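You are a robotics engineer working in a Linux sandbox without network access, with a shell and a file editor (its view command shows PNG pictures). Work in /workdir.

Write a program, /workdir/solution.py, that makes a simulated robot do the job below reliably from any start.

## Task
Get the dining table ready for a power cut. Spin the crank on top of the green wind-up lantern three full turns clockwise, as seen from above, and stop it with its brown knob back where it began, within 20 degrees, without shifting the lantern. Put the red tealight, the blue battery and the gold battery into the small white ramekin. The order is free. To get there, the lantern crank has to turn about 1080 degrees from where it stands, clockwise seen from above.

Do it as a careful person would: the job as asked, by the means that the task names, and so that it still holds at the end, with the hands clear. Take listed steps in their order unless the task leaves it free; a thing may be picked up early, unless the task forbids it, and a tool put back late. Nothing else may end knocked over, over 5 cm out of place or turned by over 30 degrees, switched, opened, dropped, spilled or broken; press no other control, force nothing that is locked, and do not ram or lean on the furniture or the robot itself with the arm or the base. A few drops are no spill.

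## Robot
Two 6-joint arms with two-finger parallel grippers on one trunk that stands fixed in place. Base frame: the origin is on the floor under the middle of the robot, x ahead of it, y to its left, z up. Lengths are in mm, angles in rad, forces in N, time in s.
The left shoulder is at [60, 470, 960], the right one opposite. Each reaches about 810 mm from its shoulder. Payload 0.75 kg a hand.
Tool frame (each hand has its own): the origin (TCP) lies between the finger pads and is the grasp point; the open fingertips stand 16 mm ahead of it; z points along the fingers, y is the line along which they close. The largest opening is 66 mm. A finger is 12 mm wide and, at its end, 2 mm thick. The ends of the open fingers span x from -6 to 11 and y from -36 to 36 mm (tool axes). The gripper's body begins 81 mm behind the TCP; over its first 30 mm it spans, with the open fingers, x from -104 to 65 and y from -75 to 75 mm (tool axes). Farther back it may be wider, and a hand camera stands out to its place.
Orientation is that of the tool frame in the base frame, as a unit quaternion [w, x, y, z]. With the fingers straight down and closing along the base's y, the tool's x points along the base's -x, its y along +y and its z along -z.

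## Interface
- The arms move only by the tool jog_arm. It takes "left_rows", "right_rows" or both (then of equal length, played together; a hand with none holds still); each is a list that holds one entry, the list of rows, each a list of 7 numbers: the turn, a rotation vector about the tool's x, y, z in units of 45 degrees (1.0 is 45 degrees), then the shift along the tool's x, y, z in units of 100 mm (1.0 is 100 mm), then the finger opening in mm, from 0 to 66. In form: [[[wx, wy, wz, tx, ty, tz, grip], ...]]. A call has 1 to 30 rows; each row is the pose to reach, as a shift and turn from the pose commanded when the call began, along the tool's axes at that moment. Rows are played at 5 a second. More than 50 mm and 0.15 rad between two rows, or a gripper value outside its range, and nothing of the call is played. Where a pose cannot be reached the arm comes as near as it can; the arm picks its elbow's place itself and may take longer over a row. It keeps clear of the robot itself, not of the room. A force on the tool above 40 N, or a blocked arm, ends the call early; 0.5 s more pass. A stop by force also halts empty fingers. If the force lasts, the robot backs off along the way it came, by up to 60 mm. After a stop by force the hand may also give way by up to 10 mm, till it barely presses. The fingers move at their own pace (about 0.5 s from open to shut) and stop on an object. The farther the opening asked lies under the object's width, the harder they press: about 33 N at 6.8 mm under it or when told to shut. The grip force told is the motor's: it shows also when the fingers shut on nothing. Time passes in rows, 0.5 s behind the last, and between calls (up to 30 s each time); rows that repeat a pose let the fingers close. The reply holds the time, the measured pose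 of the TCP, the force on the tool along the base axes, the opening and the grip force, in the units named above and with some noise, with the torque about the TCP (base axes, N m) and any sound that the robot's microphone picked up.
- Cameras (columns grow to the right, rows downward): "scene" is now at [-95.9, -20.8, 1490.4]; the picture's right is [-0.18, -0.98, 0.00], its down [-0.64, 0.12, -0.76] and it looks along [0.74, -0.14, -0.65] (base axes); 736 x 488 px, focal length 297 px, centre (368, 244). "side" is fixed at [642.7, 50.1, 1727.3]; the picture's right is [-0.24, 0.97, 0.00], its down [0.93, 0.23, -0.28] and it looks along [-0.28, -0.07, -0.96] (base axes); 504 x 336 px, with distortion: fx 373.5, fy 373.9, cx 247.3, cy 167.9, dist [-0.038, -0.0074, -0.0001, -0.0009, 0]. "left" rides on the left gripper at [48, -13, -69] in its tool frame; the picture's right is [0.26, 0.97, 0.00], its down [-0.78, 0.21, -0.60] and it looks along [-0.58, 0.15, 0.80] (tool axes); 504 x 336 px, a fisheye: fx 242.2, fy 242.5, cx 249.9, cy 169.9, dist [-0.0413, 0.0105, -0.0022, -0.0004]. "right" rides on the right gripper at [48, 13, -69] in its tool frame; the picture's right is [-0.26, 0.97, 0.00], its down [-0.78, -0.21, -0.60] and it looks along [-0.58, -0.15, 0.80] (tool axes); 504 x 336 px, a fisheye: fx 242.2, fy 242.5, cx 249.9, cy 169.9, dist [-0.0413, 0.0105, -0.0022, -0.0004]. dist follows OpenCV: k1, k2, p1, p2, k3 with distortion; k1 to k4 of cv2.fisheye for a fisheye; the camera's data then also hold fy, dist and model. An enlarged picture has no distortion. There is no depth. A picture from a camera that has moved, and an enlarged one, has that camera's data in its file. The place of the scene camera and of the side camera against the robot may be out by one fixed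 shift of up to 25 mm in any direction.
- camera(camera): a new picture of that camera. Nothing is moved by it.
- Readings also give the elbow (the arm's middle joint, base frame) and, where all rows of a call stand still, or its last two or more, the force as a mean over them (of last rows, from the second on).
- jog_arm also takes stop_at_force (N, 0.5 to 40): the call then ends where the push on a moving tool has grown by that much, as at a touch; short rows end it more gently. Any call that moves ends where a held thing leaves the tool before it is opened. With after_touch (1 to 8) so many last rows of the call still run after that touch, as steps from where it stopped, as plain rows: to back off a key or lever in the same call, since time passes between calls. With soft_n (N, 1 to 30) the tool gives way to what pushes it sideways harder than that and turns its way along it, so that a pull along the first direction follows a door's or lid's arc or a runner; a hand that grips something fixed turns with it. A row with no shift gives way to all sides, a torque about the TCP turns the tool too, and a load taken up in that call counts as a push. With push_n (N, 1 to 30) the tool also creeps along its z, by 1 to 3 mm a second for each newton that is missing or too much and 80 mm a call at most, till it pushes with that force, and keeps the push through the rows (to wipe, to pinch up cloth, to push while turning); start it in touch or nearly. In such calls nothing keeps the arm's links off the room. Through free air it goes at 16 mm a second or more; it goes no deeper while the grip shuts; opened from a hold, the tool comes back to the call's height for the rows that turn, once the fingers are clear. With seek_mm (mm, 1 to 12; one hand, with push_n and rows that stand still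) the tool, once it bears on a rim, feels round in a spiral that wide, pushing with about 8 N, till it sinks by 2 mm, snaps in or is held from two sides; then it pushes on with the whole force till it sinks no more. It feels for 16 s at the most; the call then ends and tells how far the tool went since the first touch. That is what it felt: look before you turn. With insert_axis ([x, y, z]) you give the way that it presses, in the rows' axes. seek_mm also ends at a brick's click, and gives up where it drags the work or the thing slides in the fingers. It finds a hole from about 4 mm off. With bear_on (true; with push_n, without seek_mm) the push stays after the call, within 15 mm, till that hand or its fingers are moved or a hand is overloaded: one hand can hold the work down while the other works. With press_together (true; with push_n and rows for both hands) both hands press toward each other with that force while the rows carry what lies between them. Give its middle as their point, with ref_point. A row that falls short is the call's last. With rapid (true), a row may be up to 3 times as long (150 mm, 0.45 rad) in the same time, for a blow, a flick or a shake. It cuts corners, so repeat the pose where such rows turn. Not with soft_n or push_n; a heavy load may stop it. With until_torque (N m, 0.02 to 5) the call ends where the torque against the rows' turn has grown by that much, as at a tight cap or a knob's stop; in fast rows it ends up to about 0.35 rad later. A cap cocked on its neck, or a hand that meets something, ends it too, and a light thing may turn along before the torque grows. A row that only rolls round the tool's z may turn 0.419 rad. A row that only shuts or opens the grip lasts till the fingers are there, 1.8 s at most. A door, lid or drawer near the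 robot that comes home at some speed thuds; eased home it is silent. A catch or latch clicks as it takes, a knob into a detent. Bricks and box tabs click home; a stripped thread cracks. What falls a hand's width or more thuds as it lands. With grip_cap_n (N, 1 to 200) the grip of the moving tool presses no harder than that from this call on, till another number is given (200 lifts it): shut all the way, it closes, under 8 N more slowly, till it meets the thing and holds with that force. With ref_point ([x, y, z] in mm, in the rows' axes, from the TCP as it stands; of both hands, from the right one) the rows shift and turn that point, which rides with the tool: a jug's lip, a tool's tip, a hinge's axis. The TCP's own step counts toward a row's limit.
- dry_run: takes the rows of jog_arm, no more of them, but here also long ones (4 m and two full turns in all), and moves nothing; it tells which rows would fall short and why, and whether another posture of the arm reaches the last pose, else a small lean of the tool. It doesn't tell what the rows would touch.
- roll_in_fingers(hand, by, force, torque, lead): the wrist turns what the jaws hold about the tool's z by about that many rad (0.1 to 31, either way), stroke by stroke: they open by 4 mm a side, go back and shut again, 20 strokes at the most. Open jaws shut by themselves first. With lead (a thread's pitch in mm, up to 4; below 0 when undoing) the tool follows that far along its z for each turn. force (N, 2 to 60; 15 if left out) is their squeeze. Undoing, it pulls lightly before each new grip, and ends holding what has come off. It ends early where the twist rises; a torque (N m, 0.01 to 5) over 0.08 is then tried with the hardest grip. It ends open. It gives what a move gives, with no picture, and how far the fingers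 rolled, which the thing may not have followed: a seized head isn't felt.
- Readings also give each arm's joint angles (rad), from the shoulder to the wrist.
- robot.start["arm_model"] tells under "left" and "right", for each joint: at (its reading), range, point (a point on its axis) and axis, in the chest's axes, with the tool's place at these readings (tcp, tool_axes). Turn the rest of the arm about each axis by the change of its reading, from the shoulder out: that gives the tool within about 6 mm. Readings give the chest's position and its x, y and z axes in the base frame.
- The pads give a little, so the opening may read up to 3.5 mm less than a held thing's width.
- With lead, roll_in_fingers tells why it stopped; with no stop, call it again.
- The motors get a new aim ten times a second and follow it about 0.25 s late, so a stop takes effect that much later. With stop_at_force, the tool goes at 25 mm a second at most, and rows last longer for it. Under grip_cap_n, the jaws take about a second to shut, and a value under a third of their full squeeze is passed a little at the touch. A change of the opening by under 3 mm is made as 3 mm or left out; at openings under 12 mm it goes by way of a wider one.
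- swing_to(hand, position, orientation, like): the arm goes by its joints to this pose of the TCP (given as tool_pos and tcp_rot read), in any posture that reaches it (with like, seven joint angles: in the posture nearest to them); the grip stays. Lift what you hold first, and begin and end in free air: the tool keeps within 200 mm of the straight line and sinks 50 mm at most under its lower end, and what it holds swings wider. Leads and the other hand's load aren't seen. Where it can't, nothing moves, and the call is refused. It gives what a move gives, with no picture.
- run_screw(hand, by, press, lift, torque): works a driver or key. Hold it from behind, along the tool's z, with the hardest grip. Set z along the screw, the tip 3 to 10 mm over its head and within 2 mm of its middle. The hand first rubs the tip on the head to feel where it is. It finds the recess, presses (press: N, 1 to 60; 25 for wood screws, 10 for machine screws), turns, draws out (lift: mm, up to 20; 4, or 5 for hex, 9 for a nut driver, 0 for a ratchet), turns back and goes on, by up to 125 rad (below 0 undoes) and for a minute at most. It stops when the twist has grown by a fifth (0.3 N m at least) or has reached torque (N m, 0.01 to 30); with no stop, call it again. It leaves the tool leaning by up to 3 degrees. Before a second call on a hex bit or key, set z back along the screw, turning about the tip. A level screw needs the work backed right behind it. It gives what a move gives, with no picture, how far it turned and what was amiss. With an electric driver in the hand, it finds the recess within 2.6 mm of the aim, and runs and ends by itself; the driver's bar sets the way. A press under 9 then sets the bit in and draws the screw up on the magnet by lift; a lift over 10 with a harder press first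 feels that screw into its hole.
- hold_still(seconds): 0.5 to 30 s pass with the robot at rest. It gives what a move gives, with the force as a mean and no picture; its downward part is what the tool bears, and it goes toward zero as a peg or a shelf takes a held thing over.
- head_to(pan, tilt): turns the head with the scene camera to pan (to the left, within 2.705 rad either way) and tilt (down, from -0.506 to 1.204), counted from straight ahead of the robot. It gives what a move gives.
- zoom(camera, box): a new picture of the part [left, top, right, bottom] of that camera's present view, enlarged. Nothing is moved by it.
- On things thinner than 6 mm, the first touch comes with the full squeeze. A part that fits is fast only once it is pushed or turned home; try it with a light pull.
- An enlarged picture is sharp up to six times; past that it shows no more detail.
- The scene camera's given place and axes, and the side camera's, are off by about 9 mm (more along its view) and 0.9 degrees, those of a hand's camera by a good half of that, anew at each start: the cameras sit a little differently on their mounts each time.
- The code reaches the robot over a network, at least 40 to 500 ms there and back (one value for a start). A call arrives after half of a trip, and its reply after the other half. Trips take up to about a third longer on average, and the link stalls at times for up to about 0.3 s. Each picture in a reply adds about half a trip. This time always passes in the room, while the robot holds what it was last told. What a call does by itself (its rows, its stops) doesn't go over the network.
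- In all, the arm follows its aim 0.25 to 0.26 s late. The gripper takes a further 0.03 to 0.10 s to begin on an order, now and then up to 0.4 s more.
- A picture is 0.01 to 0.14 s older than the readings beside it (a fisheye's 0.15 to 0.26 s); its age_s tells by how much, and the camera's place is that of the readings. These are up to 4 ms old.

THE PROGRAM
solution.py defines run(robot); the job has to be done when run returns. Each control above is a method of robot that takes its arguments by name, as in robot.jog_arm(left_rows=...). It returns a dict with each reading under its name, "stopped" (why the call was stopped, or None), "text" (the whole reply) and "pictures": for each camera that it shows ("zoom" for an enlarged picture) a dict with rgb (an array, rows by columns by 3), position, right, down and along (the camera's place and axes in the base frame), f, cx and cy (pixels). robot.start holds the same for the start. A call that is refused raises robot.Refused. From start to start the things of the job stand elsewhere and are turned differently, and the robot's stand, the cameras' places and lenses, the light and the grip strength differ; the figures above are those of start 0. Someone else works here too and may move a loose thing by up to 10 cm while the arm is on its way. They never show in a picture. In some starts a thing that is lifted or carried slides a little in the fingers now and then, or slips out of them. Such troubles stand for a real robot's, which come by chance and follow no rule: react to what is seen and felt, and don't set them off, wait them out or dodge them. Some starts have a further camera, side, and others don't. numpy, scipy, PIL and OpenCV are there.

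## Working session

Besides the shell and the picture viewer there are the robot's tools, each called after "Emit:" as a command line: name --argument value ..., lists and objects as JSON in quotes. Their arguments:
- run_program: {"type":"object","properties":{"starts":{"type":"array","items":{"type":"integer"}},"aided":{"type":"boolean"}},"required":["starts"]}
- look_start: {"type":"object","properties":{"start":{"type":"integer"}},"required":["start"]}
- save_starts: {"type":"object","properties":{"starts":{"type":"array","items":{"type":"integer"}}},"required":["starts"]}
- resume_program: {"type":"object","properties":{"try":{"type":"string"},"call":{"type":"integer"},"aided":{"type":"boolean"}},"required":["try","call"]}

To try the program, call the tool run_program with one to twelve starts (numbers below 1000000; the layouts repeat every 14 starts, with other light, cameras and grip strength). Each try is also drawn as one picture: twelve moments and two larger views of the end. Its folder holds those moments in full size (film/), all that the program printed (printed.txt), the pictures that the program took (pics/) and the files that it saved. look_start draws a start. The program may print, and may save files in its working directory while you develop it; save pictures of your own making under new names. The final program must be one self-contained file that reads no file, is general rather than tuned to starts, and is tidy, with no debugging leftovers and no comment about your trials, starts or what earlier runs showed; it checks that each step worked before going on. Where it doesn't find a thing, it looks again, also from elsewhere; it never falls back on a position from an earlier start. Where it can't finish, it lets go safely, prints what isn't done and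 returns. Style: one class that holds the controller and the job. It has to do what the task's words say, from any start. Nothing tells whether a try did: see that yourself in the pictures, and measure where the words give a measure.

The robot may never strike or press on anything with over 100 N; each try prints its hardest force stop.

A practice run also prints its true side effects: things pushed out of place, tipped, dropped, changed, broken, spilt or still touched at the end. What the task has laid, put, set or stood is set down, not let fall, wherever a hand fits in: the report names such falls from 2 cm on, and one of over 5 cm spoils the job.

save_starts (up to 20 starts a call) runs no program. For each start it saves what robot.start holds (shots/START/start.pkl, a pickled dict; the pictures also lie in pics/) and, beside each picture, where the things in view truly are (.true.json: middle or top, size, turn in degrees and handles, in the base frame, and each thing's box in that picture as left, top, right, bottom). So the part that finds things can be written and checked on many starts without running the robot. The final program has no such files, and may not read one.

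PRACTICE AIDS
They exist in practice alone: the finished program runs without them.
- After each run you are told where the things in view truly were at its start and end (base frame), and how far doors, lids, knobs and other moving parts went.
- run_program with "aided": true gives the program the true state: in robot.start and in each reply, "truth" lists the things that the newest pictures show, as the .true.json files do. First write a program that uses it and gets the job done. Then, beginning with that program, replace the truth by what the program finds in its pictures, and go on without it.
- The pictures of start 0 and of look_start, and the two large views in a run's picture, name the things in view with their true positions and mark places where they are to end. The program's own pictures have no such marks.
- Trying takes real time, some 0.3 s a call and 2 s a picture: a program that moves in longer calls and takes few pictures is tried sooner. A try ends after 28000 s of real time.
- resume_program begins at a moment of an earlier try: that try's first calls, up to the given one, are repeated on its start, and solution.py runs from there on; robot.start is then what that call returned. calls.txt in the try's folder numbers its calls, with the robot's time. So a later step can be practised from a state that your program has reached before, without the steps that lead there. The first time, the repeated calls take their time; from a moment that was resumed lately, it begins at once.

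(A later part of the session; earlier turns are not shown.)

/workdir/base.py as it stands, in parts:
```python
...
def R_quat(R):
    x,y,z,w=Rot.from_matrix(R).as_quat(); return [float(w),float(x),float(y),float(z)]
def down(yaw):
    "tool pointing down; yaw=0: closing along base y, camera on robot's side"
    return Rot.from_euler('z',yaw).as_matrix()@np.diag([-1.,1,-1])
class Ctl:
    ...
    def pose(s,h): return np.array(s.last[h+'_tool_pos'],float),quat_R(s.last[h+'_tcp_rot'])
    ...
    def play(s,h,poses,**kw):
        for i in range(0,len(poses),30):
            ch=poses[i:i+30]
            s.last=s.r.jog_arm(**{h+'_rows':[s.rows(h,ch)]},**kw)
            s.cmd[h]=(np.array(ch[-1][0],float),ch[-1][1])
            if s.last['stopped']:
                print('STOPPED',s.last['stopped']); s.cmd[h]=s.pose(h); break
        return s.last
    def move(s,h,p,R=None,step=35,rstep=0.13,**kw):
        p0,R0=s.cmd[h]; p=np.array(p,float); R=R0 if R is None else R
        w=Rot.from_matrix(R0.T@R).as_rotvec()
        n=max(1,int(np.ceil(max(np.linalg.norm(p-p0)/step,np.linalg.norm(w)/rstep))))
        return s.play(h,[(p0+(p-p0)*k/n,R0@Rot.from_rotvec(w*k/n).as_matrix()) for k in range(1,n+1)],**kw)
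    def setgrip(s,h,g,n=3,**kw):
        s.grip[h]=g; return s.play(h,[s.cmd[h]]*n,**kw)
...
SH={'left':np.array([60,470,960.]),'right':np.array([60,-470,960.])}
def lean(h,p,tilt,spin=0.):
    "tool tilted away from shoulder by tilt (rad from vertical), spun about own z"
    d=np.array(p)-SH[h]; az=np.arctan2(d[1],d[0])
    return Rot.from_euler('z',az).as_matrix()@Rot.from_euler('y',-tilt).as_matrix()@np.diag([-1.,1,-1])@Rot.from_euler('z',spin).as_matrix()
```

```bash
cd /workdir/runs/003_start2/pics; ls *png; cat *zoom.json; python3 -c "
import cv2,numpy as np,glob
f=sorted(glob.glob('*zoom.png'))
a=[cv2.imread(x) for x in f[:4]]
a=[np.uint8(255*(x/255.)**0.6) for x in a]
cv2.imwrite('/workdir/tmp/a.png',np.vstack([np.hstack(a[:2]),np.hstack(a[2:])]))
a=[cv2.imread(x) for x in f[4:]];b=[cv2.imread(x) for x in sorted(glob.glob('*right.png'))[1:]]
cv2.imwrite('/workdir/tmp/b.png',np.vstack([np.hstack(a),np.hstack(b)]))
"
```

```text
000_left.png
000_right.png
000_scene.png
000_side.png
006_scene.png
007_zoom.png
009_scene.png
010_zoom.png
014_scene.png
015_zoom.png
017_scene.png
018_zoom.png
022_right.png
023_zoom.png
025_right.png
026_zoom.png
029_right.png
030_zoom.png
{"position": [-104.7, -31.7, 1480.8], "right": [-0.2959, -0.9552, 0.0], "down": [-0.6844, 0.212, -0.6976], "along": [0.6664, -0.2064, -0.7165], "f": 1244.2, "cx": 307.0, "cy": 345.7, "age_s": 0.09}{"position": [-104.7, -31.7, 1480.8], "right": [-0.2959, -0.9552, 0.0], "down": [-0.6844, 0.212, -0.6976], "along": [0.6664, -0.2064, -0.7165], "f": 1244.2, "cx": 307.0, "cy": 341.6, "age_s": 0.069}{"position": [-104.7, -31.7, 1480.8], "right": [-0.2959, -0.9552, 0.0], "down": [-0.6844, 0.212, -0.6976], "along": [0.6664, -0.2064, -0.7165], "f": 1244.2, "cx": 307.0, "cy": 341.6, "age_s": 0.09}{"position": [-104.7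, -31.7, 1480.8], "right": [-0.2959, -0.9552, 0.0], "down": [-0.6844, 0.212, -0.6976], "along": [0.6664, -0.2064, -0.7165], "f": 1244.2, "cx": 307.0, "cy": 341.6, "age_s": 0.091}{"position": [432.5, -185.7, 971.8], "right": [0.2607, 0.9654, 0.0069], "down": [0.7734, -0.2131, 0.597], "along": [0.5778, -0.1504, -0.8022], "f": 425.5, "cx": 225.6, "cy": 297.6, "age_s": 0.2}{"position": [432.4, -185.5, 972.2], "right": [0.2603, 0.9655, 0.0053], "down": [0.7745, -0.2121, 0.596], "along": [0.5765, -0.1511, -0.803], "f": 425.5, "cx": 225.6, "cy": 297.6, "age_s": 0.172}{"position": [432.9, -185.4, 972.1], "right": [0.2604, 0.9655, 0.0037], "down": [0.7755, -0.2114, 0.5948], "along": [0.5751, -0.152, -0.8039], "f": 425.5, "cx": 225.6, "cy": 297.6, "age_s": 0.173}
```

View /workdir/tmp/a.png

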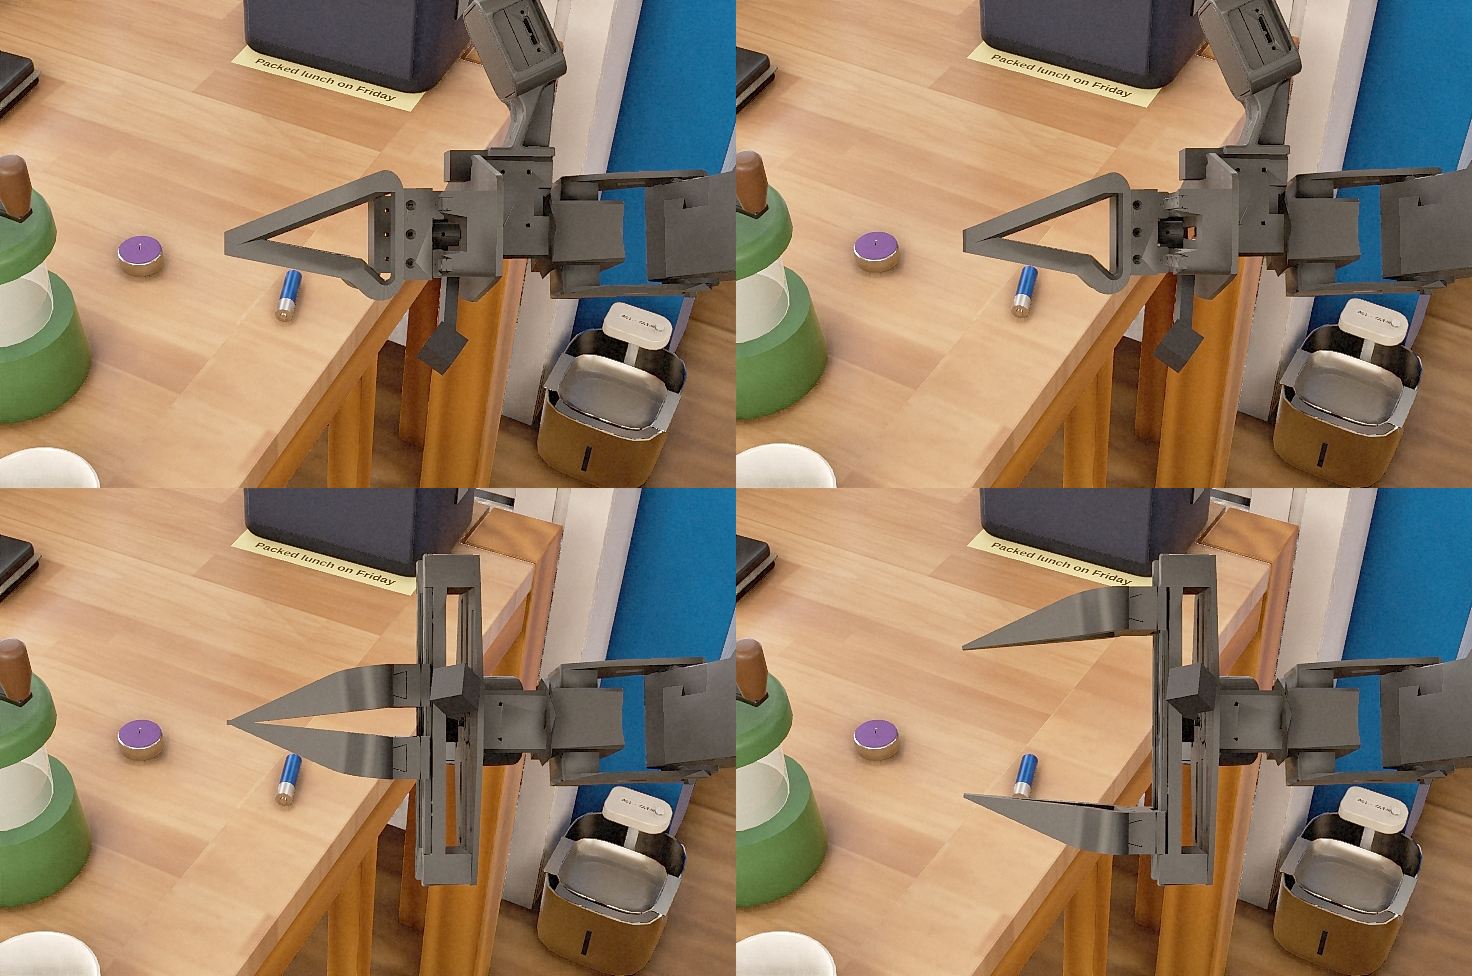

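View /workdir/tmp/b.png

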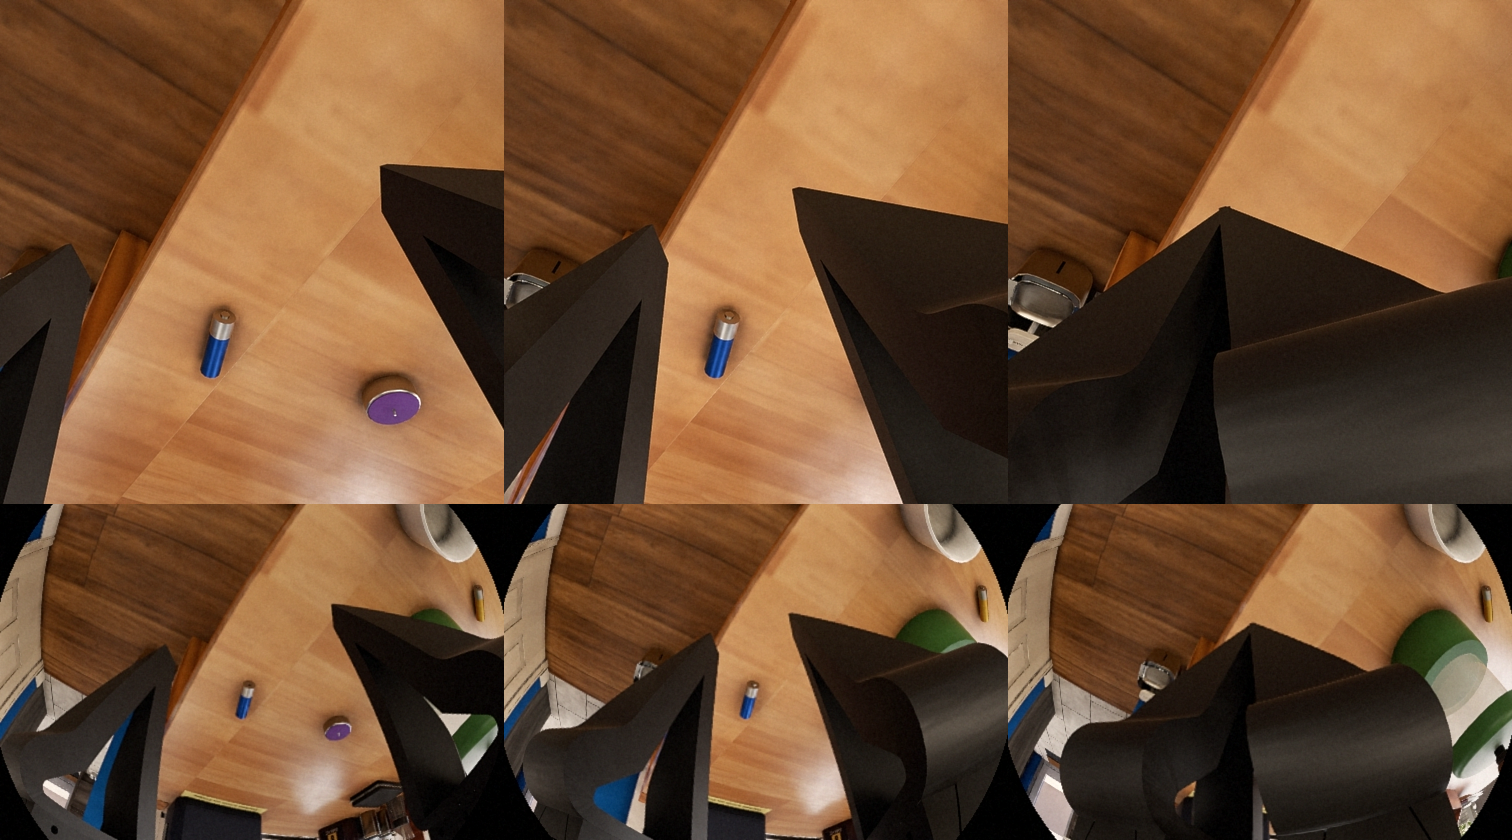

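```bash
cd /workdir; cat > exp3.py <<'E'
def run(robot):
    np.set_printoptions(precision=2,suppress=True,linewidth=150)
    c=Ctl(robot); h='right'
    def rep(tag):
        p,R=c.pose(h); e=p-c.cmd[h][0]
        print(tag,c.last['time_s'],'err uvz',np.array([e@u,e@v,e[2]]),'rot',np.degrees(Rot.from_matrix(c.cmd[h][1].T@R).as_rotvec()),'F',c.last[h+'_contact_force'],np.array(c.last[h+'_joint angles']))
    c.move('left',[300,350,1080],down(0))
    C=np.array([608,-14,1030.]); u=C-SH[h]; u[2]=0; u/=np.linalg.norm(u); v=np.cross([0,0,1],u)
    T=np.radians(62)
    c.move(h,[400,-200,1080],lean(h,[400,-200,1080],np.radians(25)))
    def pt(a): 
        p=C+40*(-np.cos(a)*u+np.sin(a)*v); return p,lean(h,p,T)
    c.move(h,*pt(0)); rep('arrive')
    for i in range(6):
        c.last=robot.hold_still(seconds=[.5,.5,1,2,4,8][i]); rep('hold')
    for k in range(1,25):
        a=np.radians(15*k); c.play(h,[pt(a-np.radians(d)) for d in (10,5,0)]); rep('a%d'%(15*k))
    for k in range(1,9):
        a=np.radians(45*k); c.play(h,[pt(a-np.radians(d)) for d in range(40,-1,-5)]); rep('a%d'%(45*k))
    p,R=c.cmd[h]
    for d in (u,v,np.array([0,0,1.])):
        for s in (1,2,3,4,5,6,5,4,3,2,1,0,-1,-2,-3,0):
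            c.play(h,[(p+d*s,R)]); rep('step %d'%s)
    c.move(h,[400,-200,1080],lean(h,[400,-200,1080],np.radians(25)))
E
cat base.py exp3.py > solution.py
```

```text
(no output)
```

Emit:
run_program --starts '[2]' --aided true

```text
start 2: the program crashed; ended at 76 s after 40 calls; force stops 6, the hardest at 40 N; side effects: none; picture: runs/004_start2/film.png
truly, at the start (base frame, mm): lantern crank middle [586.0, -36.0, 944.0], turned to 0.0 degrees (shut 0.0, open 360.0); tealight middle [650.0, 275.0, 767.0], turned 149.0 degrees; ramekin top [438.0, -14.0, 764.0], turned -135.0 degrees; rechargeable battery middle [617.0, -240.0, 767.0], turned 154.0 degrees; rechargeable battery middle [545.0, 81.0, 767.0], turned -158.0 degrees; ramekin middle [438.0, -14.0, 783.0], turned -135.0 degrees; wind-up lantern middle [608.0, -14.0, 835.0], turned -135.0 degrees
truly, at the end (base frame, mm): lantern crank middle [586.0, -36.0, 944.0], turned to 0.0 degrees (shut 0.0, open 360.0); tealight middle [650.0, 275.0, 767.0], turned 149.0 degrees; ramekin top [438.0, -14.0, 764.0], turned -135.0 degrees; rechargeable battery middle [617.0, -240.0, 767.0], turned 154.0 degrees; rechargeable battery middle [545.0, 81.0, 767.0], turned -158.0 degrees; wind-up lantern middle [608.0, -14.0, 835.0], turned -135.0 degrees; tealight middle [700.0, -134.0, 767.0], turned -135.0 degrees; ramekin middle [438.0, -14.0, 783.0], turned -135.0 degrees; wallet flap middle [1002.0, -19.0, 780.0], turned to -0.0 degrees (shut 0.0, open 175.0); salt mill top middle [1032.0, 108.0, 881.0], turned to 0.0 degrees (shut 0.0, open 360.0); wallet middle [1002.0, -19.0, 766.0], turned -131.0 degrees; salt mill middle [1032.0, 108.0, 810.0], turned -135.0 degrees
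truly, parts that move: lantern crank turns from 0 (shut) to 360 (open) degrees: 0 at the start, 0 to 0 on the way, 0 at the end; salt mill top turns from 0 (shut) to 360 (open) degrees: 0 at the start, 0 to 0 on the way, 0 at the end; wallet flap turns from 0 (shut) to 175 (open) degrees: -0 at the start, -0 to -0 on the way, -0 at the end
.8, 1.1] [ 0.65  0.66  0.    1.1  -0.01  0.34  0.01]
a315 57.3 err uvz [  3.34  -0.13 -25.8 ] rot [-0.02  2.28  0.3 ] F [24.7, 17.3, 0.0] [ 0.65  0.62  0.    1.16 -0.    0.32  0.01]
a330 58.7 err uvz [  3.44   0.17 -26.5 ] rot [0.18 2.43 0.05] F [23.2, 17.2, 0.8] [ 0.67  0.6   0.    1.21 -0.01  0.29  0.01]
a345 60.1 err uvz [  4.1    0.58 -24.6 ] rot [0.04 2.3  0.37] F [22.2, 18.3, 0.2] [ 0.68  0.58  0.    1.23 -0.    0.29  0.01]
a360 61.4 err uvz [  3.71   0.79 -24.2 ] rot [-0.14  2.12  0.05] F [20.8, 16.6, -1.3] [ 0.69  0.57  0.    1.24  0.    0.28 -0.  ]
a45 64.0 err uvz [-1.18  0.4   1.  ] rot [0.21 0.26 0.24] F [-19.2, -16.5, -5.0] [ 0.74  0.57  0.    1.18 -0.02  0.31  0.02]
a90 66.7 err uvz [-0.52  0.5  -0.4 ] rot [0.1  0.19 0.13] F [-22.0, -20.8, -5.7] [0.75 0.7  0.   0.96 0.   0.4  0.  ]
a135 69.2 err uvz [ 0.69  4.19 -0.5 ] rot [-0.39  0.38 -0.  ] F [-28.7, -25.9, -8.2] [ 0.74  0.87  0.    0.65  0.01  0.55 -0.01]
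a180 71.8 err uvz [ 1.47  3.87 -6.5 ] rot [-0.5   0.61 -0.05] F [12.8, 10.5, 4.9] [ 0.7   0.98  0.    0.46  0.01  0.63 -0.01]
STOPPED stopped in row 8 (right hand): the force on the tool passed its limit at 40 N (the readings are from after the stop); the commanded pose is now the measured one
a225 74.0 err uvz [0. 0. 0.] rot [0. 0. 0.] F [-26.4, -22.1, -5.8] [ 0.67  0.96  0.    0.54  0.01  0.6  -0.01]
STOPPED stopped in row 3 (right hand): the force on the tool passed its limit at 40 N (the readings are from after the stop); the commanded pose is now the measured one
a270 75.2 err uvz [0. 0. 0.] rot [0. 0. 0.] F [-29.4, -23.9, -5.4] [ 0.66  0.92  0.    0.64  0.01  0.55 -0.01]
Traceback (most recent call last):
  File "solution.py", line 97, in run
    a=np.radians(45*k); c.play(h,[pt(a-np.radians(d)) for d in range(40,-1,-5)]); rep('a%d'%(45*k))
                        ~~~~~~^^^^^^^^^^^^^^^^^^^^^^^^^^^^^^^^^^^^^^^^^^^^^^^^^^
  File "solution.py", line 25, in play
    s.last=s.r.jog_arm(**{h+'_rows':[s.rows(h,ch)]},**kw)
           ~~~~~~~~~~~^^^^^^^^^^^^^^^^^^^^^^^^^^^^^^^^^^^
Refused: row 1 steps farther than a row can; nothing moved
```

```bash
cd /workdir; cat runs/004*/printed.txt
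```

```text
arrive 6.6 err uvz [-3.2   1.08 -0.7 ] rot [0.14 0.48 0.24] F [-16.0, -15.3, -1.0] [ 0.7   0.52  0.    1.27 -0.02  0.28  0.02]
hold 7.9 err uvz [-2.18  1.53 -0.6 ] rot [0.1  0.35 0.09] F [-8.8, -9.0, -0.7] [ 0.7   0.53  0.    1.26 -0.02  0.27  0.03]
hold 9.2 err uvz [-2.05  1.69 -0.5 ] rot [0.16 0.18 0.13] F [-7.9, -8.5, 0.1] [ 0.7   0.53  0.    1.26 -0.02  0.27  0.03]
hold 11.0 err uvz [-1.78  1.85 -0.3 ] rot [0.16 0.18 0.13] F [-6.6, -6.3, 0.7] [ 0.7   0.53  0.    1.26 -0.02  0.27  0.03]
hold 13.8 err uvz [-1.65  2.01 -0.1 ] rot [0.2  0.09 0.11] F [-6.2, -6.5, 1.3] [ 0.7   0.53  0.    1.26 -0.02  0.27  0.03]
hold 18.6 err uvz [-1.19  2.4  -0.1 ] rot [0.2  0.09 0.11] F [-5.1, -5.7, 2.1] [ 0.7   0.53  0.    1.26 -0.03  0.27  0.03]
hold 27.4 err uvz [-0.79  2.72 -0.6 ] rot [ 0.23 -0.    0.09] F [-3.5, -3.7, 1.7] [ 0.7   0.53  0.    1.26 -0.03  0.27  0.03]
a15 28.8 err uvz [-1.65 -0.77  0.7 ] rot [0.35 0.07 0.18] F [-17.3, -15.2, -3.3] [ 0.71  0.53  0.    1.25 -0.02  0.28  0.02]
a30 30.2 err uvz [-0.91 -2.38  1.4 ] rot [0.12 0.19 0.28] F [-17.9, -16.8, -5.2] [ 0.72  0.55  0.    1.22  0.01  0.29 -0.01]
a45 31.6 err uvz [-0.15 -1.63  1.8 ] rot [0.13 0.08 0.24] F [-19.3, -17.3, -5.1] [0.73 0.58 0.   1.17 0.   0.31 0.  ]
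a60 33.0 err uvz [ 0.29 -3.15  1.1 ] rot [0.15 0.25 0.35] F [-20.0, -19.0, -4.4] [0.74 0.61 0.   1.11 0.   0.34 0.  ]
a75 34.4 err uvz [-1.23 -2.85  2.6 ] rot [0.17 0.14 0.02] F [-20.0, -20.6, -4.9] [ 0.74  0.65  0.    1.05  0.    0.37 -0.  ]
a90 35.7 err uvz [-1.   -1.18  2.4 ] rot [0.28 0.12 0.15] F [-22.9, -20.2, -6.0] [ 0.75  0.69  0.    0.96 -0.01  0.41  0.01]
a105 37.1 err uvz [-1.59  1.29  1.2 ] rot [-0.15  0.1   0.08] F [-23.8, -21.1, -6.2] [ 0.75  0.74  0.    0.88 -0.    0.44  0.  ]
a120 38.7 err uvz [-1.77  2.75  2.3 ] rot [-0.2   0.21 -0.07] F [-25.3, -22.5, -7.0] [0.74 0.8  0.   0.78 0.   0.49 0.  ]
a135 40.1 err uvz [-1.75  2.19 -0.1 ] rot [-0.25  0.18 -0.14] F [-28.4, -25.1, -6.7] [ 0.73  0.85  0.    0.69  0.    0.53 -0.01]
a150 41.5 err uvz [-0.43  1.88  0.3 ] rot [-0.35  0.18 -0.14] F [-27.0, -22.4, -5.8] [ 0.72  0.9   0.    0.58  0.01  0.58 -0.01]
a165 43.4 err uvz [-2.32  3.27 10.7 ] rot [-0.34 -0.46 -0.48] F [-29.0, -25.4, -8.4] [ 0.71  0.92  0.    0.52  0.    0.61 -0.01]
a180 44.8 err uvz [-0.87  3.09 11.2 ] rot [-0.45 -0.5  -0.35] F [10.4, 9.2, 7.1] [ 0.7   0.95  0.    0.46  0.01  0.64 -0.01]
a195 46.2 err uvz [0.1  2.97 4.  ] rot [-0.22  0.04 -0.3 ] F [-8.0, -4.4, -2.6] [ 0.68  0.95  0.    0.48  0.    0.63 -0.  ]
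STOPPED stopped in row 3 (right hand): the force on the tool passed its limit at 40 N (the readings are from after the stop); the commanded pose is now the measured one
a210 47.8 err uvz [0. 0. 0.] rot [0. 0. 0.] F [-21.1, -17.7, -6.4] [ 0.67  0.94  0.    0.56  0.    0.59 -0.01]
STOPPED stopped in row 3 (right hand): the force on the tool passed its limit at 40 N (the readings are from after the stop); the commanded pose is now the measured one
a225 49.1 err uvz [0. 0. 0.] rot [0. 0. 0.] F [-29.4, -24.0, -6.0] [ 0.67  0.91  0.    0.6   0.01  0.57 -0.01]
STOPPED stopped in row 3 (right hand): the force on the tool passed its limit at 40 N (the readings are from after the stop); the commanded pose is now the measured one
a240 50.4 err uvz [0. 0. 0.] rot [0. 0. 0.] F [-29.3, -23.1, -6.1] [ 0.66  0.89  0.    0.68 -0.01  0.52  0.  ]
STOPPED stopped in row 3 (right hand): the force on the tool passed its limit at 40 N (the readings are from after the stop); the commanded pose is now the measured one
a255 51.8 err uvz [0. 0. 0.] rot [0. 0. 0.] F [-27.4, -22.2, -5.3] [ 0.65  0.83  0.    0.78  0.01  0.48 -0.01]
a270 53.1 err uvz [  4.37   4.75 -29.3 ] rot [-0.36  2.55 -0.02] F [27.8, 21.9, 2.2] [0.65 0.75 0.   0.94 0.   0.41 0.  ]
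a285 54.5 err uvz [  4.34   2.8  -27.8 ] rot [-0.31  2.55  0.01] F [25.4, 21.2, 0.8] [ 0.64  0.7   0.    1.02  0.    0.38 -0.  ]
a300 55.9 err uvz [  4.21   0.03 -27.  ] rot [0.12 2.47 0.17] F [26.0, 17.8, 1.1] [ 0.65  0.66  0.    1.1  -0.01  0.34  0.01]
a315 57.3 err uvz [  3.34  -0.13 -25.8 ] rot [-0.02  2.28  0.3 ] F [24.7, 17.3, 0.0] [ 0.65  0.62  0.    1.16 -0.    0.32  0.01]
a330 58.7 err uvz [  3.44   0.17 -26.5 ] rot [0.18 2.43 0.05] F [23.2, 17.2, 0.8] [ 0.67  0.6   0.    1.21 -0.01  0.29  0.01]
a345 60.1 err uvz [  4.1    0.58 -24.6 ] rot [0.04 2.3  0.37] F [22.2, 18.3, 0.2] [ 0.68  0.58  0.    1.23 -0.    0.29  0.01]
a360 61.4 err uvz [  3.71   0.79 -24.2 ] rot [-0.14  2.12  0.05] F [20.8, 16.6, -1.3] [ 0.69  0.57  0.    1.24  0.    0.28 -0.  ]
a45 64.0 err uvz [-1.18  0.4   1.  ] rot [0.21 0.26 0.24] F [-19.2, -16.5, -5.0] [ 0.74  0.57  0.    1.18 -0.02  0.31  0.02]
a90 66.7 err uvz [-0.52  0.5  -0.4 ] rot [0.1  0.19 0.13] F [-22.0, -20.8, -5.7] [0.75 0.7  0.   0.96 0.   0.4  0.  ]
a135 69.2 err uvz [ 0.69  4.19 -0.5 ] rot [-0.39  0.38 -0.  ] F [-28.7, -25.9, -8.2] [ 0.74  0.87  0.    0.65  0.01  0.55 -0.01]
a180 71.8 err uvz [ 1.47  3.87 -6.5 ] rot [-0.5   0.61 -0.05] F [12.8, 10.5, 4.9] [ 0.7   0.98  0.    0.46  0.01  0.63 -0.01]
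STOPPED stopped in row 8 (right hand): the force on the tool passed its limit at 40 N (the readings are from after the stop); the commanded pose is now the measured one
a225 74.0 err uvz [0. 0. 0.] rot [0. 0. 0.] F [-26.4, -22.1, -5.8] [ 0.67  0.96  0.    0.54  0.01  0.6  -0.01]
STOPPED stopped in row 3 (right hand): the force on the tool passed its limit at 40 N (the readings are from after the stop); the commanded pose is now the measured one
a270 75.2 err uvz [0. 0. 0.] rot [0. 0. 0.] F [-29.4, -23.9, -5.4] [ 0.66  0.92  0.    0.64  0.01  0.55 -0.01]
Traceback (most recent call last):
  File "solution.py", line 97, in run
    a=np.radians(45*k); c.play(h,[pt(a-np.radians(d)) for d in range(40,-1,-5)]); rep('a%d'%(45*k))
                        ~~~~~~^^^^^^^^^^^^^^^^^^^^^^^^^^^^^^^^^^^^^^^^^^^^^^^^^^
  File "solution.py", line 25, in play
    s.last=s.r.jog_arm(**{h+'_rows':[s.rows(h,ch)]},**kw)
           ~~~~~~~~~~~^^^^^^^^^^^^^^^^^^^^^^^^^^^^^^^^^^^
Refused: row 1 steps farther than a row can; nothing moved
```

```bash
cd /workdir; python3 - <<'E'
s=open('base.py').read()
s=s.replace("    def setgrip(","""    def sync(s,h):
        p,R=s.pose(h); s.last=s.r.swing_to(hand=h,position=p.tolist(),orientation=R_quat(R),like=s.last[h+'_joint angles']); s.cmd[h]=(p,R)
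    def setgrip(""")
open('base.py','w').write(s)
E
cat > exp4.py <<'E'
def run(robot):
    np.set_printoptions(precision=2,suppress=True,linewidth=170)
    c=Ctl(robot); h='left'
    c.sync(h); print(c.last['text'])
    def rep(tag):
        p,R=c.pose(h); e=p-c.cmd[h][0]; F=np.array(c.last[h+'_contact_force'])
        print(tag,c.last['time_s'],'err',np.array([e@u,e@v,e[2]]),'rot',np.degrees(Rot.from_matrix(c.cmd[h][1].T@R).as_rotvec()),'F',np.array([F@u,F@v,F[2]]).round(),np.array(c.last[h+'_joint angles']))
    u=np.array([np.cos(-.1),np.sin(-.1),0]); v=np.cross([0,0,1],u); C=SH[h]+730*u+[0,0,5]
    T=np.radians(78)
    c.move(h,[400,400,1080],lean(h,[400,400,1080],np.radians(25)))
    def pt(a): 
        p=C+40*(-np.cos(a)*u+np.sin(a)*v); return p,lean(h,p,T)
    c.move(h,*pt(0),step=15); rep('arrive')
    def arc(a0,a1,da):
        if np.linalg.norm(c.cmd[h][0]-pt(np.radians(a0))[0])>1: c.move(h,*pt(np.radians(a0)),step=2)
        c.play(h,[pt(np.radians(a)) for a in np.arange(a0+da,a1+.01,da)]); rep('a%d'%a1)
    for k in range(18): arc(20*k,20*k+20,2)
    for k in range(8): arc(45*k,45*k+45,5)
    for k in range(4): arc(90*k,90*k+90,10)
E
cat base.py exp4.py > solution.py
```

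```text
(no output)
```

Emit:
run_program --starts '[2,4,18,5]' --aided true

```text
start 2: the program ran to its end; ended at 89 s after 33 calls; force stops 0; side effects: none; picture: runs/005_start2/film.png
truly, at the start (base frame, mm): lantern crank middle [586.0, -36.0, 944.0], turned to 0.0 degrees (shut 0.0, open 360.0); tealight middle [650.0, 275.0, 767.0], turned 149.0 degrees; ramekin top [438.0, -14.0, 764.0], turned -135.0 degrees; rechargeable battery middle [617.0, -240.0, 767.0], turned 154.0 degrees; rechargeable battery middle [545.0, 81.0, 767.0], turned -158.0 degrees; ramekin middle [438.0, -14.0, 783.0], turned -135.0 degrees; wind-up lantern middle [608.0, -14.0, 835.0], turned -135.0 degrees
truly, at the end (base frame, mm): lantern crank middle [586.0, -36.0, 944.0], turned to 0.0 degrees (shut 0.0, open 360.0); tealight middle [650.0, 275.0, 767.0], turned 149.0 degrees; ramekin top [438.0, -14.0, 764.0], turned -135.0 degrees; rechargeable battery middle [617.0, -240.0, 767.0], turned 154.0 degrees; rechargeable battery middle [545.0, 81.0, 767.0], turned -158.0 degrees; ramekin middle [438.0, -14.0, 783.0], turned -135.0 degrees; wind-up lantern middle [608.0, -14.0, 835.0], turned -135.0 degrees
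truly, parts that move: lantern crank turns from 0 (shut) to 360 (open) degrees: 0 at the start, 0 to 0 on the way, 0 at the end; salt mill top turns from 0 (shut) to 360 (open) degrees: 0 at the start, 0 to 0 on the way, 0 at the end
 -0.04]
a220 38.3 err [-104.72  -10.79  -13.  ] rot [ 1.22 18.35  0.64] F [21. -0. -1.] [ 0.15  0.57  0.    1.44 -0.01  0.09  0.01]
a240 41.1 err [-104.01  -10.09  -13.5 ] rot [ 1.14 18.59  0.35] F [22. -2. -3.] [ 0.17  0.55  0.    1.48 -0.01  0.08  0.01]
a260 43.9 err [-104.16  -10.99   -8.9 ] rot [ 1.23 18.63  0.41] F [22. -2. -2.] [ 0.18  0.5   0.    1.54 -0.05  0.06  0.06]
a280 46.7 err [-103.88  -10.54   -3.3 ] rot [ 1.17 18.53  0.39] F [21. -2. -2.] [ 0.18  0.45  0.    1.61 -0.11  0.04  0.11]
a300 49.5 err [-102.32  -11.92    1.9 ] rot [ 1.48 18.53  0.51] F [21. -2. -2.] [ 0.18  0.41  0.    1.66 -0.    0.04  0.  ]
a320 52.2 err [-101.32  -12.88    7.6 ] rot [ 1.49 18.17  0.39] F [19.  0. -5.] [ 0.16  0.37  0.    1.71  0.07  0.02 -0.07]
a340 55.0 err [-100.48  -12.15    8.9 ] rot [ 1.48 18.36  1.04] F [18. -1. -3.] [ 0.14  0.35  0.    1.73  0.09  0.02 -0.1 ]
a360 57.9 err [-100.53  -12.31    9.3 ] rot [ 1.4  18.43  1.33] F [15.  1. -4.] [ 0.12  0.34  0.    1.75  0.18  0.02 -0.2 ]
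a45 60.5 err [-104.37  -11.87   20.8 ] rot [ 1.29 16.89  1.81] F [-16.  -5.   1.] [ 0.07  0.34  0.    1.71  0.37  0.03 -0.4 ]
a90 63.1 err [-105.53  -13.42   13.8 ] rot [ 1.35 16.95  1.94] F [-19.  -3.  -1.] [ 0.05  0.43  0.    1.59  0.23  0.05 -0.27]
a135 65.7 err [-106.68  -10.74    5.1 ] rot [ 0.97 16.9   1.73] F [-21.  -2.  -1.] [ 0.07  0.53  0.    1.46  0.06  0.09 -0.09]
a180 68.2 err [-106.96  -11.26   -0.2 ] rot [ 1.   17.25  1.1 ] F [-16.   1.   0.] [ 0.12  0.57  0.    1.4  -0.    0.11 -0.01]
a225 70.8 err [-103.67  -10.26  -16.1 ] rot [ 1.1  18.62  0.8 ] F [24. -1. -3.] [ 0.16  0.57  0.    1.44 -0.04  0.09  0.03]
a270 73.4 err [-103.36   -9.19   -5.7 ] rot [ 1.26 18.67  0.14] F [20. -3. -3.] [ 0.18  0.48  0.    1.57  0.01  0.06 -0.01]
a315 76.1 err [-101.68  -12.11    4.1 ] rot [ 1.46 18.43  0.48] F [19. -1. -2.] [ 0.17  0.38  0.    1.7   0.12  0.02 -0.12]
a360 78.8 err [-100.11  -12.47   10.7 ] rot [ 1.49 18.27  1.27] F [17.  0. -4.] [ 0.12  0.34  0.    1.74  0.18  0.02 -0.2 ]
a90 81.4 err [-104.68  -12.94   13.1 ] rot [ 1.44 17.04  1.87] F [-19.  -3.  -1.] [ 0.05  0.44  0.    1.58  0.26  0.06 -0.29]
a180 84.0 err [-106.72   -9.63    1.7 ] rot [ 1.16 17.15  1.12] F [-21.  -1.  -1.] [ 0.11  0.57  0.    1.4   0.04  0.11 -0.05]
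a270 86.6 err [-102.82  -10.54   -6.1 ] rot [ 1.32 18.69  0.39] F [22. -3. -3.] [ 0.18  0.48  0.    1.57 -0.04  0.06  0.04]
a360 89.2 err [-99.86 -12.95   7.8 ] rot [ 1.32 18.17  1.25] F [18. -0. -2.] [ 0.12  0.34  0.    1.75  0.01  0.01 -0.03]

start 4: the program ran to its end; ended at 86 s after 33 calls; force stops 0; side effects: none; picture: runs/005_start4/film.png
truly, at the start (base frame, mm): lantern crank middle [622.0, -1.0, 944.0], turned to 0.0 degrees (shut 0.0, open 360.0); tealight middle [552.0, 134.0, 767.0], turned 58.0 degrees; ramekin top [474.0, 21.0, 764.0], turned -135.0 degrees; rechargeable battery middle [538.0, -98.0, 767.0], turned -96.0 degrees; rechargeable battery middle [595.0, 263.0, 767.0], turned 80.0 degrees; ramekin middle [474.0, 21.0, 783.0], turned -135.0 degrees; wind-up lantern middle [643.0, 21.0, 835.0], turned -135.0 degrees
truly, at the end (base frame, mm): lantern crank middle [622.0, -1.0, 944.0], turned to 0.0 degrees (shut 0.0, open 360.0); tealight middle [552.0, 134.0, 767.0], turned 58.0 degrees; ramekin top [474.0, 21.0, 764.0], turned -135.0 degrees; rechargeable battery middle [538.0, -98.0, 767.0], turned -96.0 degrees; rechargeable battery middle [595.0, 263.0, 767.0], turned 80.0 degrees; ramekin middle [474.0, 21.0, 783.0], turned -135.0 degrees; wind-up lantern middle [643.0, 21.0, 835.0], turned -135.0 degrees; salt mill top middle [1067.0, 144.0, 881.0], turned to 0.0 degrees (shut 0.0, open 360.0); salt mill middle [1067.0, 144.0, 810.0], turned -135.0 degrees
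truly, parts that move: lantern crank turns from 0 (shut) to 360 (open) degrees: 0 at the start, 0 to 0 on the way, 0 at the end; salt mill top turns from 0 (shut) to 360 (open) degrees: 0 at the start, 0 to 0 on the way, 0 at the end; pepper mill top turns from 0 (shut) to 360 (open) degrees: 0 at the start, 0 to 0 on the way, 0 at the end; wallet flap turns from 0 (shut) to 175 (open) degrees: -0 at the start, -0 to -0 on the way, -0 at the end
] rot [-0.25  1.53  0.32] F [14.  2.  1.] [ 0.12  1.    0.    0.84  0.07 -0.03 -0.07]
a220 37.8 err [ -0.72   1.46 -43.4 ] rot [-0.04  3.38 -0.14] F [32. -2. -6.] [ 0.13  1.    0.    0.91 -0.02 -0.06  0.02]
a240 40.6 err [ -1.16   0.63 -43.6 ] rot [-0.35  3.64 -0.04] F [29.  1. -7.] [ 0.15  0.95  0.    1.    0.07 -0.1  -0.07]
a260 43.2 err [ -1.05   1.17 -43.4 ] rot [-0.34  3.4  -0.16] F [29. -1. -7.] [ 0.15  0.9   0.    1.1   0.04 -0.16 -0.03]
a280 45.9 err [ -0.69  -0.19 -39.9 ] rot [0.05 3.42 0.2 ] F [27. -3. -8.] [ 0.15  0.84  0.    1.2  -0.   -0.2  -0.  ]
a300 48.5 err [ -1.24  -1.58 -38.1 ] rot [ 0.17  3.4  -0.15] F [25. -2. -7.] [ 0.15  0.8   0.    1.29 -0.   -0.25  0.01]
a320 51.1 err [ -0.06  -0.41 -37.  ] rot [-0.08  3.08  0.18] F [23.  0. -8.] [ 0.14  0.76  0.    1.35  0.01 -0.28 -0.01]
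a340 53.8 err [ -0.96  -2.37 -37.6 ] rot [0.16 3.23 0.08] F [23. -2. -7.] [ 0.12  0.74  0.    1.4  -0.   -0.3   0.  ]
a360 56.4 err [ -1.82  -2.41 -35.9 ] rot [0.22 3.3  0.15] F [18. -1. -8.] [ 0.1   0.73  0.    1.42  0.   -0.3  -0.01]
a45 58.9 err [ -3.49  -0.64 -15.5 ] rot [0.3  1.58 0.28] F [-18.  -0.   1.] [ 0.06  0.73  0.    1.36 -0.02 -0.28  0.01]
a90 61.3 err [ -2.68  -0.79 -12.1 ] rot [0.34 1.32 0.06] F [-24.  -3.   4.] [ 0.04  0.82  0.    1.17 -0.03 -0.18  0.03]
a135 63.7 err [ -2.34   1.13 -13.  ] rot [-0.17  1.65  0.04] F [-29.  -1.   3.] [ 0.06  0.93  0.    0.95  0.03 -0.07 -0.03]
a180 66.1 err [ -2.33   1.65 -13.9 ] rot [-0.08  1.5  -0.12] F [-27.  -3.   2.] [ 0.1   0.99  0.    0.84  0.06 -0.02 -0.06]
a225 68.6 err [ -0.64   1.69 -45.1 ] rot [-0.23  3.63 -0.2 ] F [34.  0. -7.] [ 0.14  0.99  0.    0.93  0.05 -0.07 -0.05]
a270 71.0 err [  0.25   0.91 -42.  ] rot [-0.16  3.39 -0.23] F [27. -1. -7.] [ 0.15  0.88  0.    1.15  0.   -0.18 -0.  ]
a315 73.4 err [ -0.75  -0.38 -38.5 ] rot [0.14 3.16 0.09] F [24. -3. -6.] [ 0.14  0.77  0.    1.34 -0.02 -0.28  0.01]
a360 75.9 err [ -1.19  -1.64 -37.2 ] rot [ 0.24  3.22 -0.  ] F [23.  1. -7.] [ 0.1   0.73  0.    1.42 -0.01 -0.31  0.01]
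a90 78.3 err [ -2.88  -1.82 -11.6 ] rot [ 0.19  1.32 -0.12] F [-24.  -1.   2.] [ 0.05  0.82  0.    1.17 -0.02 -0.18  0.02]
a180 80.7 err [ -2.15   0.86 -14.6 ] rot [-0.1   1.58  0.04] F [-29.  -3.   3.] [ 0.1   0.99  0.    0.84  0.05 -0.02 -0.05]
a270 83.2 err [ -0.07   0.07 -41.2 ] rot [ 0.14  3.56 -0.05] F [28. -2. -6.] [ 0.15  0.87  0.    1.15 -0.01 -0.17  0.01]
a360 85.6 err [ -0.4   -1.56 -36.  ] rot [0.16 3.39 0.06] F [24. -0. -7.] [ 0.1   0.73  0.    1.41  0.   -0.3  -0.  ]

start 18: the program ran to its end; ended at 92 s after 33 calls; force stops 0; side effects: none; picture: runs/005_start18/film.png
truly, at the start (base frame, mm): lantern crank middle [622.0, -1.0, 944.0], turned to 0.0 degrees (shut 0.0, open 360.0); tealight middle [552.0, 134.0, 767.0], turned 58.0 degrees; ramekin top [474.0, 21.0, 764.0], turned -135.0 degrees; rechargeable battery middle [538.0, -98.0, 767.0], turned -96.0 degrees; rechargeable battery middle [595.0, 263.0, 767.0], turned 80.0 degrees; ramekin middle [474.0, 21.0, 783.0], turned -135.0 degrees
truly, at the end (base frame, mm): lantern crank middle [622.0, -1.0, 944.0], turned to 0.0 degrees (shut 0.0, open 360.0); tealight middle [552.0, 134.0, 767.0], turned 58.0 degrees; ramekin top [474.0, 21.0, 764.0], turned -135.0 degrees; rechargeable battery middle [538.0, -98.0, 767.0], turned -96.0 degrees; rechargeable battery middle [595.0, 263.0, 767.0], turned 80.0 degrees; ramekin middle [474.0, 21.0, 783.0], turned -135.0 degrees; wind-up lantern middle [643.0, 21.0, 835.0], turned -135.0 degrees; salt mill top middle [1067.0, 144.0, 881.0], turned to 0.0 degrees (shut 0.0, open 360.0); salt mill middle [1067.0, 144.0, 810.0], turned -135.0 degrees
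truly, parts that move: lantern crank turns from 0 (shut) to 360 (open) degrees: 0 at the start, 0 to 0 on the way, 0 at the end; salt mill top turns from 0 (shut) to 360 (open) degrees: 0 at the start, 0 to 0 on the way, 0 at the end; pepper mill top turns from 0 (shut) to 360 (open) degrees: 0 at the start, 0 to 0 on the way, 0 at the end; wallet flap turns from 0 (shut) to 175 (open) degrees: -0 at the start, -0 to -0 on the way, -0 at the end
] rot [-0.15  1.35  0.09] F [13.  1.  3.] [ 0.12  0.99  0.    0.84  0.04 -0.03 -0.04]
a220 40.1 err [ -0.58   2.07 -41.8 ] rot [-0.12  3.37 -0.23] F [32. -2. -5.] [ 0.13  0.99  0.    0.91 -0.01 -0.06  0.01]
a240 42.9 err [ -1.29   1.92 -43.7 ] rot [-0.03  3.48  0.  ] F [31. -2. -7.] [ 0.14  0.95  0.    1.   -0.02 -0.11  0.02]
a260 45.7 err [ -0.84   1.09 -42.3 ] rot [-0.03  3.73  0.01] F [28. -1. -7.] [ 0.15  0.9   0.    1.1  -0.   -0.15  0.  ]
a280 48.5 err [ -1.16   0.47 -41.1 ] rot [-0.1   3.75  0.16] F [27. -1. -6.] [ 0.15  0.84  0.    1.2   0.01 -0.2  -0.01]
a300 51.4 err [ -1.2   -1.98 -38.4 ] rot [ 0.24  3.4  -0.06] F [25. -1. -7.] [ 0.15  0.8   0.    1.29  0.   -0.24  0.  ]
a320 54.2 err [ -0.86  -1.39 -37.7 ] rot [-0.04  3.31 -0.16] F [24. -2. -6.] [ 0.14  0.76  0.    1.36  0.01 -0.28 -0.01]
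a340 57.1 err [ -0.62  -1.73 -36.9 ] rot [0.24 3.23 0.17] F [24. -2. -7.] [ 0.12  0.74  0.    1.4  -0.01 -0.3   0.  ]
a360 59.9 err [ -0.68  -1.79 -35.6 ] rot [0.24 3.13 0.  ] F [19.  1. -9.] [ 0.1   0.73  0.    1.41 -0.01 -0.31  0.01]
a45 62.5 err [ -2.66  -1.86 -14.5 ] rot [0.25 1.41 0.03] F [-20.  -1.   2.] [ 0.06  0.73  0.    1.36 -0.02 -0.28  0.01]
a90 65.2 err [ -2.71  -1.5  -12.3 ] rot [0.16 1.33 0.2 ] F [-24.  -3.   1.] [ 0.05  0.82  0.    1.17 -0.01 -0.18  0.  ]
a135 67.9 err [ -2.16   1.25 -14.1 ] rot [-0.24  1.33 -0.04] F [-29.  -1.   2.] [ 0.06  0.94  0.    0.95  0.03 -0.08 -0.03]
a180 70.6 err [ -1.3    1.45 -15.  ] rot [-0.26  1.51  0.03] F [-27.  -6.   4.] [ 0.1   0.99  0.    0.83  0.13 -0.02 -0.13]
a225 73.2 err [ -1.07   1.95 -45.4 ] rot [-0.14  3.62 -0.28] F [34. -0. -8.] [ 0.13  0.99  0.    0.93  0.02 -0.07 -0.02]
a270 75.8 err [ -0.5    1.34 -42.1 ] rot [-0.16  3.72 -0.26] F [29. -1. -6.] [ 0.15  0.87  0.    1.15  0.02 -0.17 -0.01]
a315 78.5 err [ -0.32  -1.64 -38.4 ] rot [0.21 3.49 0.16] F [25. -0. -6.] [ 0.14  0.77  0.    1.34 -0.01 -0.27  0.01]
a360 81.1 err [ -0.52  -1.37 -36.5 ] rot [0.06 3.3  0.14] F [22.  1. -7.] [ 0.1   0.73  0.    1.41  0.01 -0.3  -0.01]
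a90 83.7 err [ -3.24  -1.25 -12.1 ] rot [ 0.27  1.16 -0.03] F [-24.   0.   3.] [ 0.04  0.82  0.    1.18 -0.02 -0.19  0.02]
a180 86.4 err [ -1.92   1.59 -13.6 ] rot [-0.1   1.42  0.05] F [-32.  -2.   2.] [ 0.1   0.99  0.    0.84  0.03 -0.02 -0.03]
a270 89.0 err [ -0.69   1.32 -41.6 ] rot [-0.28  3.32  0.01] F [28. -3. -6.] [ 0.15  0.87  0.    1.15  0.02 -0.18 -0.02]
a360 91.8 err [ -1.21  -0.54 -36.3 ] rot [0.15 3.14 0.07] F [21.  0. -9.] [ 0.1   0.73  0.    1.42 -0.01 -0.31  0.01]

start 5: the program ran to its end; ended at 84 s after 33 calls; force stops 0; side effects: none; picture: runs/005_start5/film.png
truly, at the start (base frame, mm): lantern crank middle [551.0, -1.0, 944.0], turned to 0.0 degrees (shut 0.0, open 360.0); tealight middle [489.0, 113.0, 767.0], turned 176.0 degrees; ramekin top [403.0, 21.0, 764.0], turned -135.0 degrees; rechargeable battery middle [540.0, -199.0, 767.0], turned -82.0 degrees; rechargeable battery middle [502.0, 195.0, 767.0], turned -94.0 degrees; ramekin middle [403.0, 21.0, 783.0], turned -135.0 degrees; wind-up lantern middle [573.0, 21.0, 835.0], turned -135.0 degrees
truly, at the end (base frame, mm): lantern crank middle [551.0, -1.0, 944.0], turned to 0.0 degrees (shut 0.0, open 360.0); tealight middle [489.0, 113.0, 767.0], turned 176.0 degrees; ramekin top [403.0, 21.0, 764.0], turned -135.0 degrees; rechargeable battery middle [540.0, -199.0, 767.0], turned -82.0 degrees; rechargeable battery middle [502.0, 195.0, 767.0], turned -94.0 degrees; ramekin middle [403.0, 21.0, 783.0], turned -135.0 degrees; wind-up lantern middle [573.0, 21.0, 835.0], turned -135.0 degrees; salt mill top middle [996.0, 144.0, 881.0], turned to 0.0 degrees (shut 0.0, open 360.0)
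truly, parts that move: lantern crank turns from 0 (shut) to 360 (open) degrees: 0 at the start, 0 to 0 on the way, 0 at the end; salt mill top turns from 0 (shut) to 360 (open) degrees: 0 at the start, 0 to 0 on the way, 0 at the end
 -0.03]
a220 36.6 err [-105.38  -11.26   -9.5 ] rot [ 1.06 18.1   0.64] F [17. -1. -1.] [ 0.16  0.56  0.    1.44 -0.05  0.1   0.05]
a240 39.2 err [-104.7   -11.17  -14.3 ] rot [ 1.07 18.95  0.4 ] F [21. -1. -5.] [ 0.17  0.55  0.    1.48 -0.06  0.09  0.06]
a260 41.8 err [-104.92  -10.36  -10.8 ] rot [ 1.   18.79  0.29] F [20. -3. -4.] [ 0.18  0.5   0.    1.55 -0.11  0.06  0.12]
a280 44.4 err [-104.57  -10.61   -5.6 ] rot [ 1.16 18.96  0.52] F [21. -2. -4.] [ 0.18  0.45  0.    1.61 -0.13  0.05  0.13]
a300 47.0 err [-103.98  -13.4    -1.2 ] rot [ 1.7  18.8   0.76] F [21. -3. -2.] [ 0.18  0.41  0.    1.67 -0.04  0.03  0.04]
a320 49.7 err [-102.96  -13.54    3.9 ] rot [ 1.64 18.7   0.7 ] F [20. -2. -4.] [ 0.17  0.37  0.    1.71 -0.01  0.02  0.01]
a340 52.3 err [-102.04  -13.62    5.9 ] rot [ 1.5  18.61  0.87] F [20. -1. -3.] [ 0.15  0.35  0.    1.74  0.04  0.02 -0.04]
a360 54.9 err [-101.48  -13.82    8.4 ] rot [ 1.49 18.58  1.25] F [14. -1. -5.] [ 0.12  0.34  0.    1.75  0.13  0.02 -0.15]
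a45 57.3 err [-105.99  -14.74   22.5 ] rot [ 1.45 16.89  1.83] F [-17.  -4.  -0.] [ 0.07  0.34  0.    1.72  0.24  0.02 -0.27]
a90 59.7 err [-106.77  -15.16   14.8 ] rot [ 1.58 16.79  2.05] F [-17.  -3.   0.] [ 0.06  0.43  0.    1.59  0.26  0.05 -0.29]
a135 62.1 err [-107.36  -11.01    5.  ] rot [ 0.9  16.9   1.64] F [-20.  -2.  -1.] [ 0.07  0.53  0.    1.46  0.05  0.09 -0.07]
a180 64.5 err [-108.77  -11.24    2.1 ] rot [ 0.91 17.25  1.17] F [-22.   2.  -1.] [ 0.12  0.56  0.    1.41 -0.03  0.11  0.01]
a225 67.0 err [-105.16  -11.41  -11.9 ] rot [ 1.19 18.46  0.74] F [19. -0. -2.] [ 0.16  0.56  0.    1.45 -0.02  0.09  0.02]
a270 69.4 err [-104.83  -10.54   -7.  ] rot [ 1.18 18.78  0.21] F [22. -3. -4.] [ 0.18  0.47  0.    1.58 -0.06  0.06  0.07]
a315 71.9 err [-103.1   -14.07    2.7 ] rot [ 1.59 18.71  0.8 ] F [19. -1. -3.] [ 0.17  0.38  0.    1.7   0.01  0.03 -0.01]
a360 74.3 err [-102.44  -13.31    6.8 ] rot [ 1.48 18.79  1.41] F [11. -1. -7.] [ 0.12  0.34  0.    1.75  0.06  0.02 -0.07]
a90 76.8 err [-106.25  -14.3    14.1 ] rot [ 1.49 16.79  2.12] F [-18.  -3.   0.] [ 0.06  0.43  0.    1.59  0.19  0.05 -0.23]
a180 79.2 err [-108.3  -12.     2.5] rot [ 1.09 17.24  1.03] F [-21.   0.  -1.] [ 0.12  0.56  0.    1.4  -0.    0.11 -0.01]
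a270 81.6 err [-103.84  -10.44   -8.5 ] rot [ 1.17 19.04  0.35] F [22. -2. -4.] [ 0.18  0.48  0.    1.57 -0.07  0.06  0.07]
a360 84.1 err [-102.46  -14.11    7.2 ] rot [ 1.44 18.67  1.  ] F [19. -1. -3.] [ 0.12  0.34  0.    1.75 -0.01  0.02  0.01]
```

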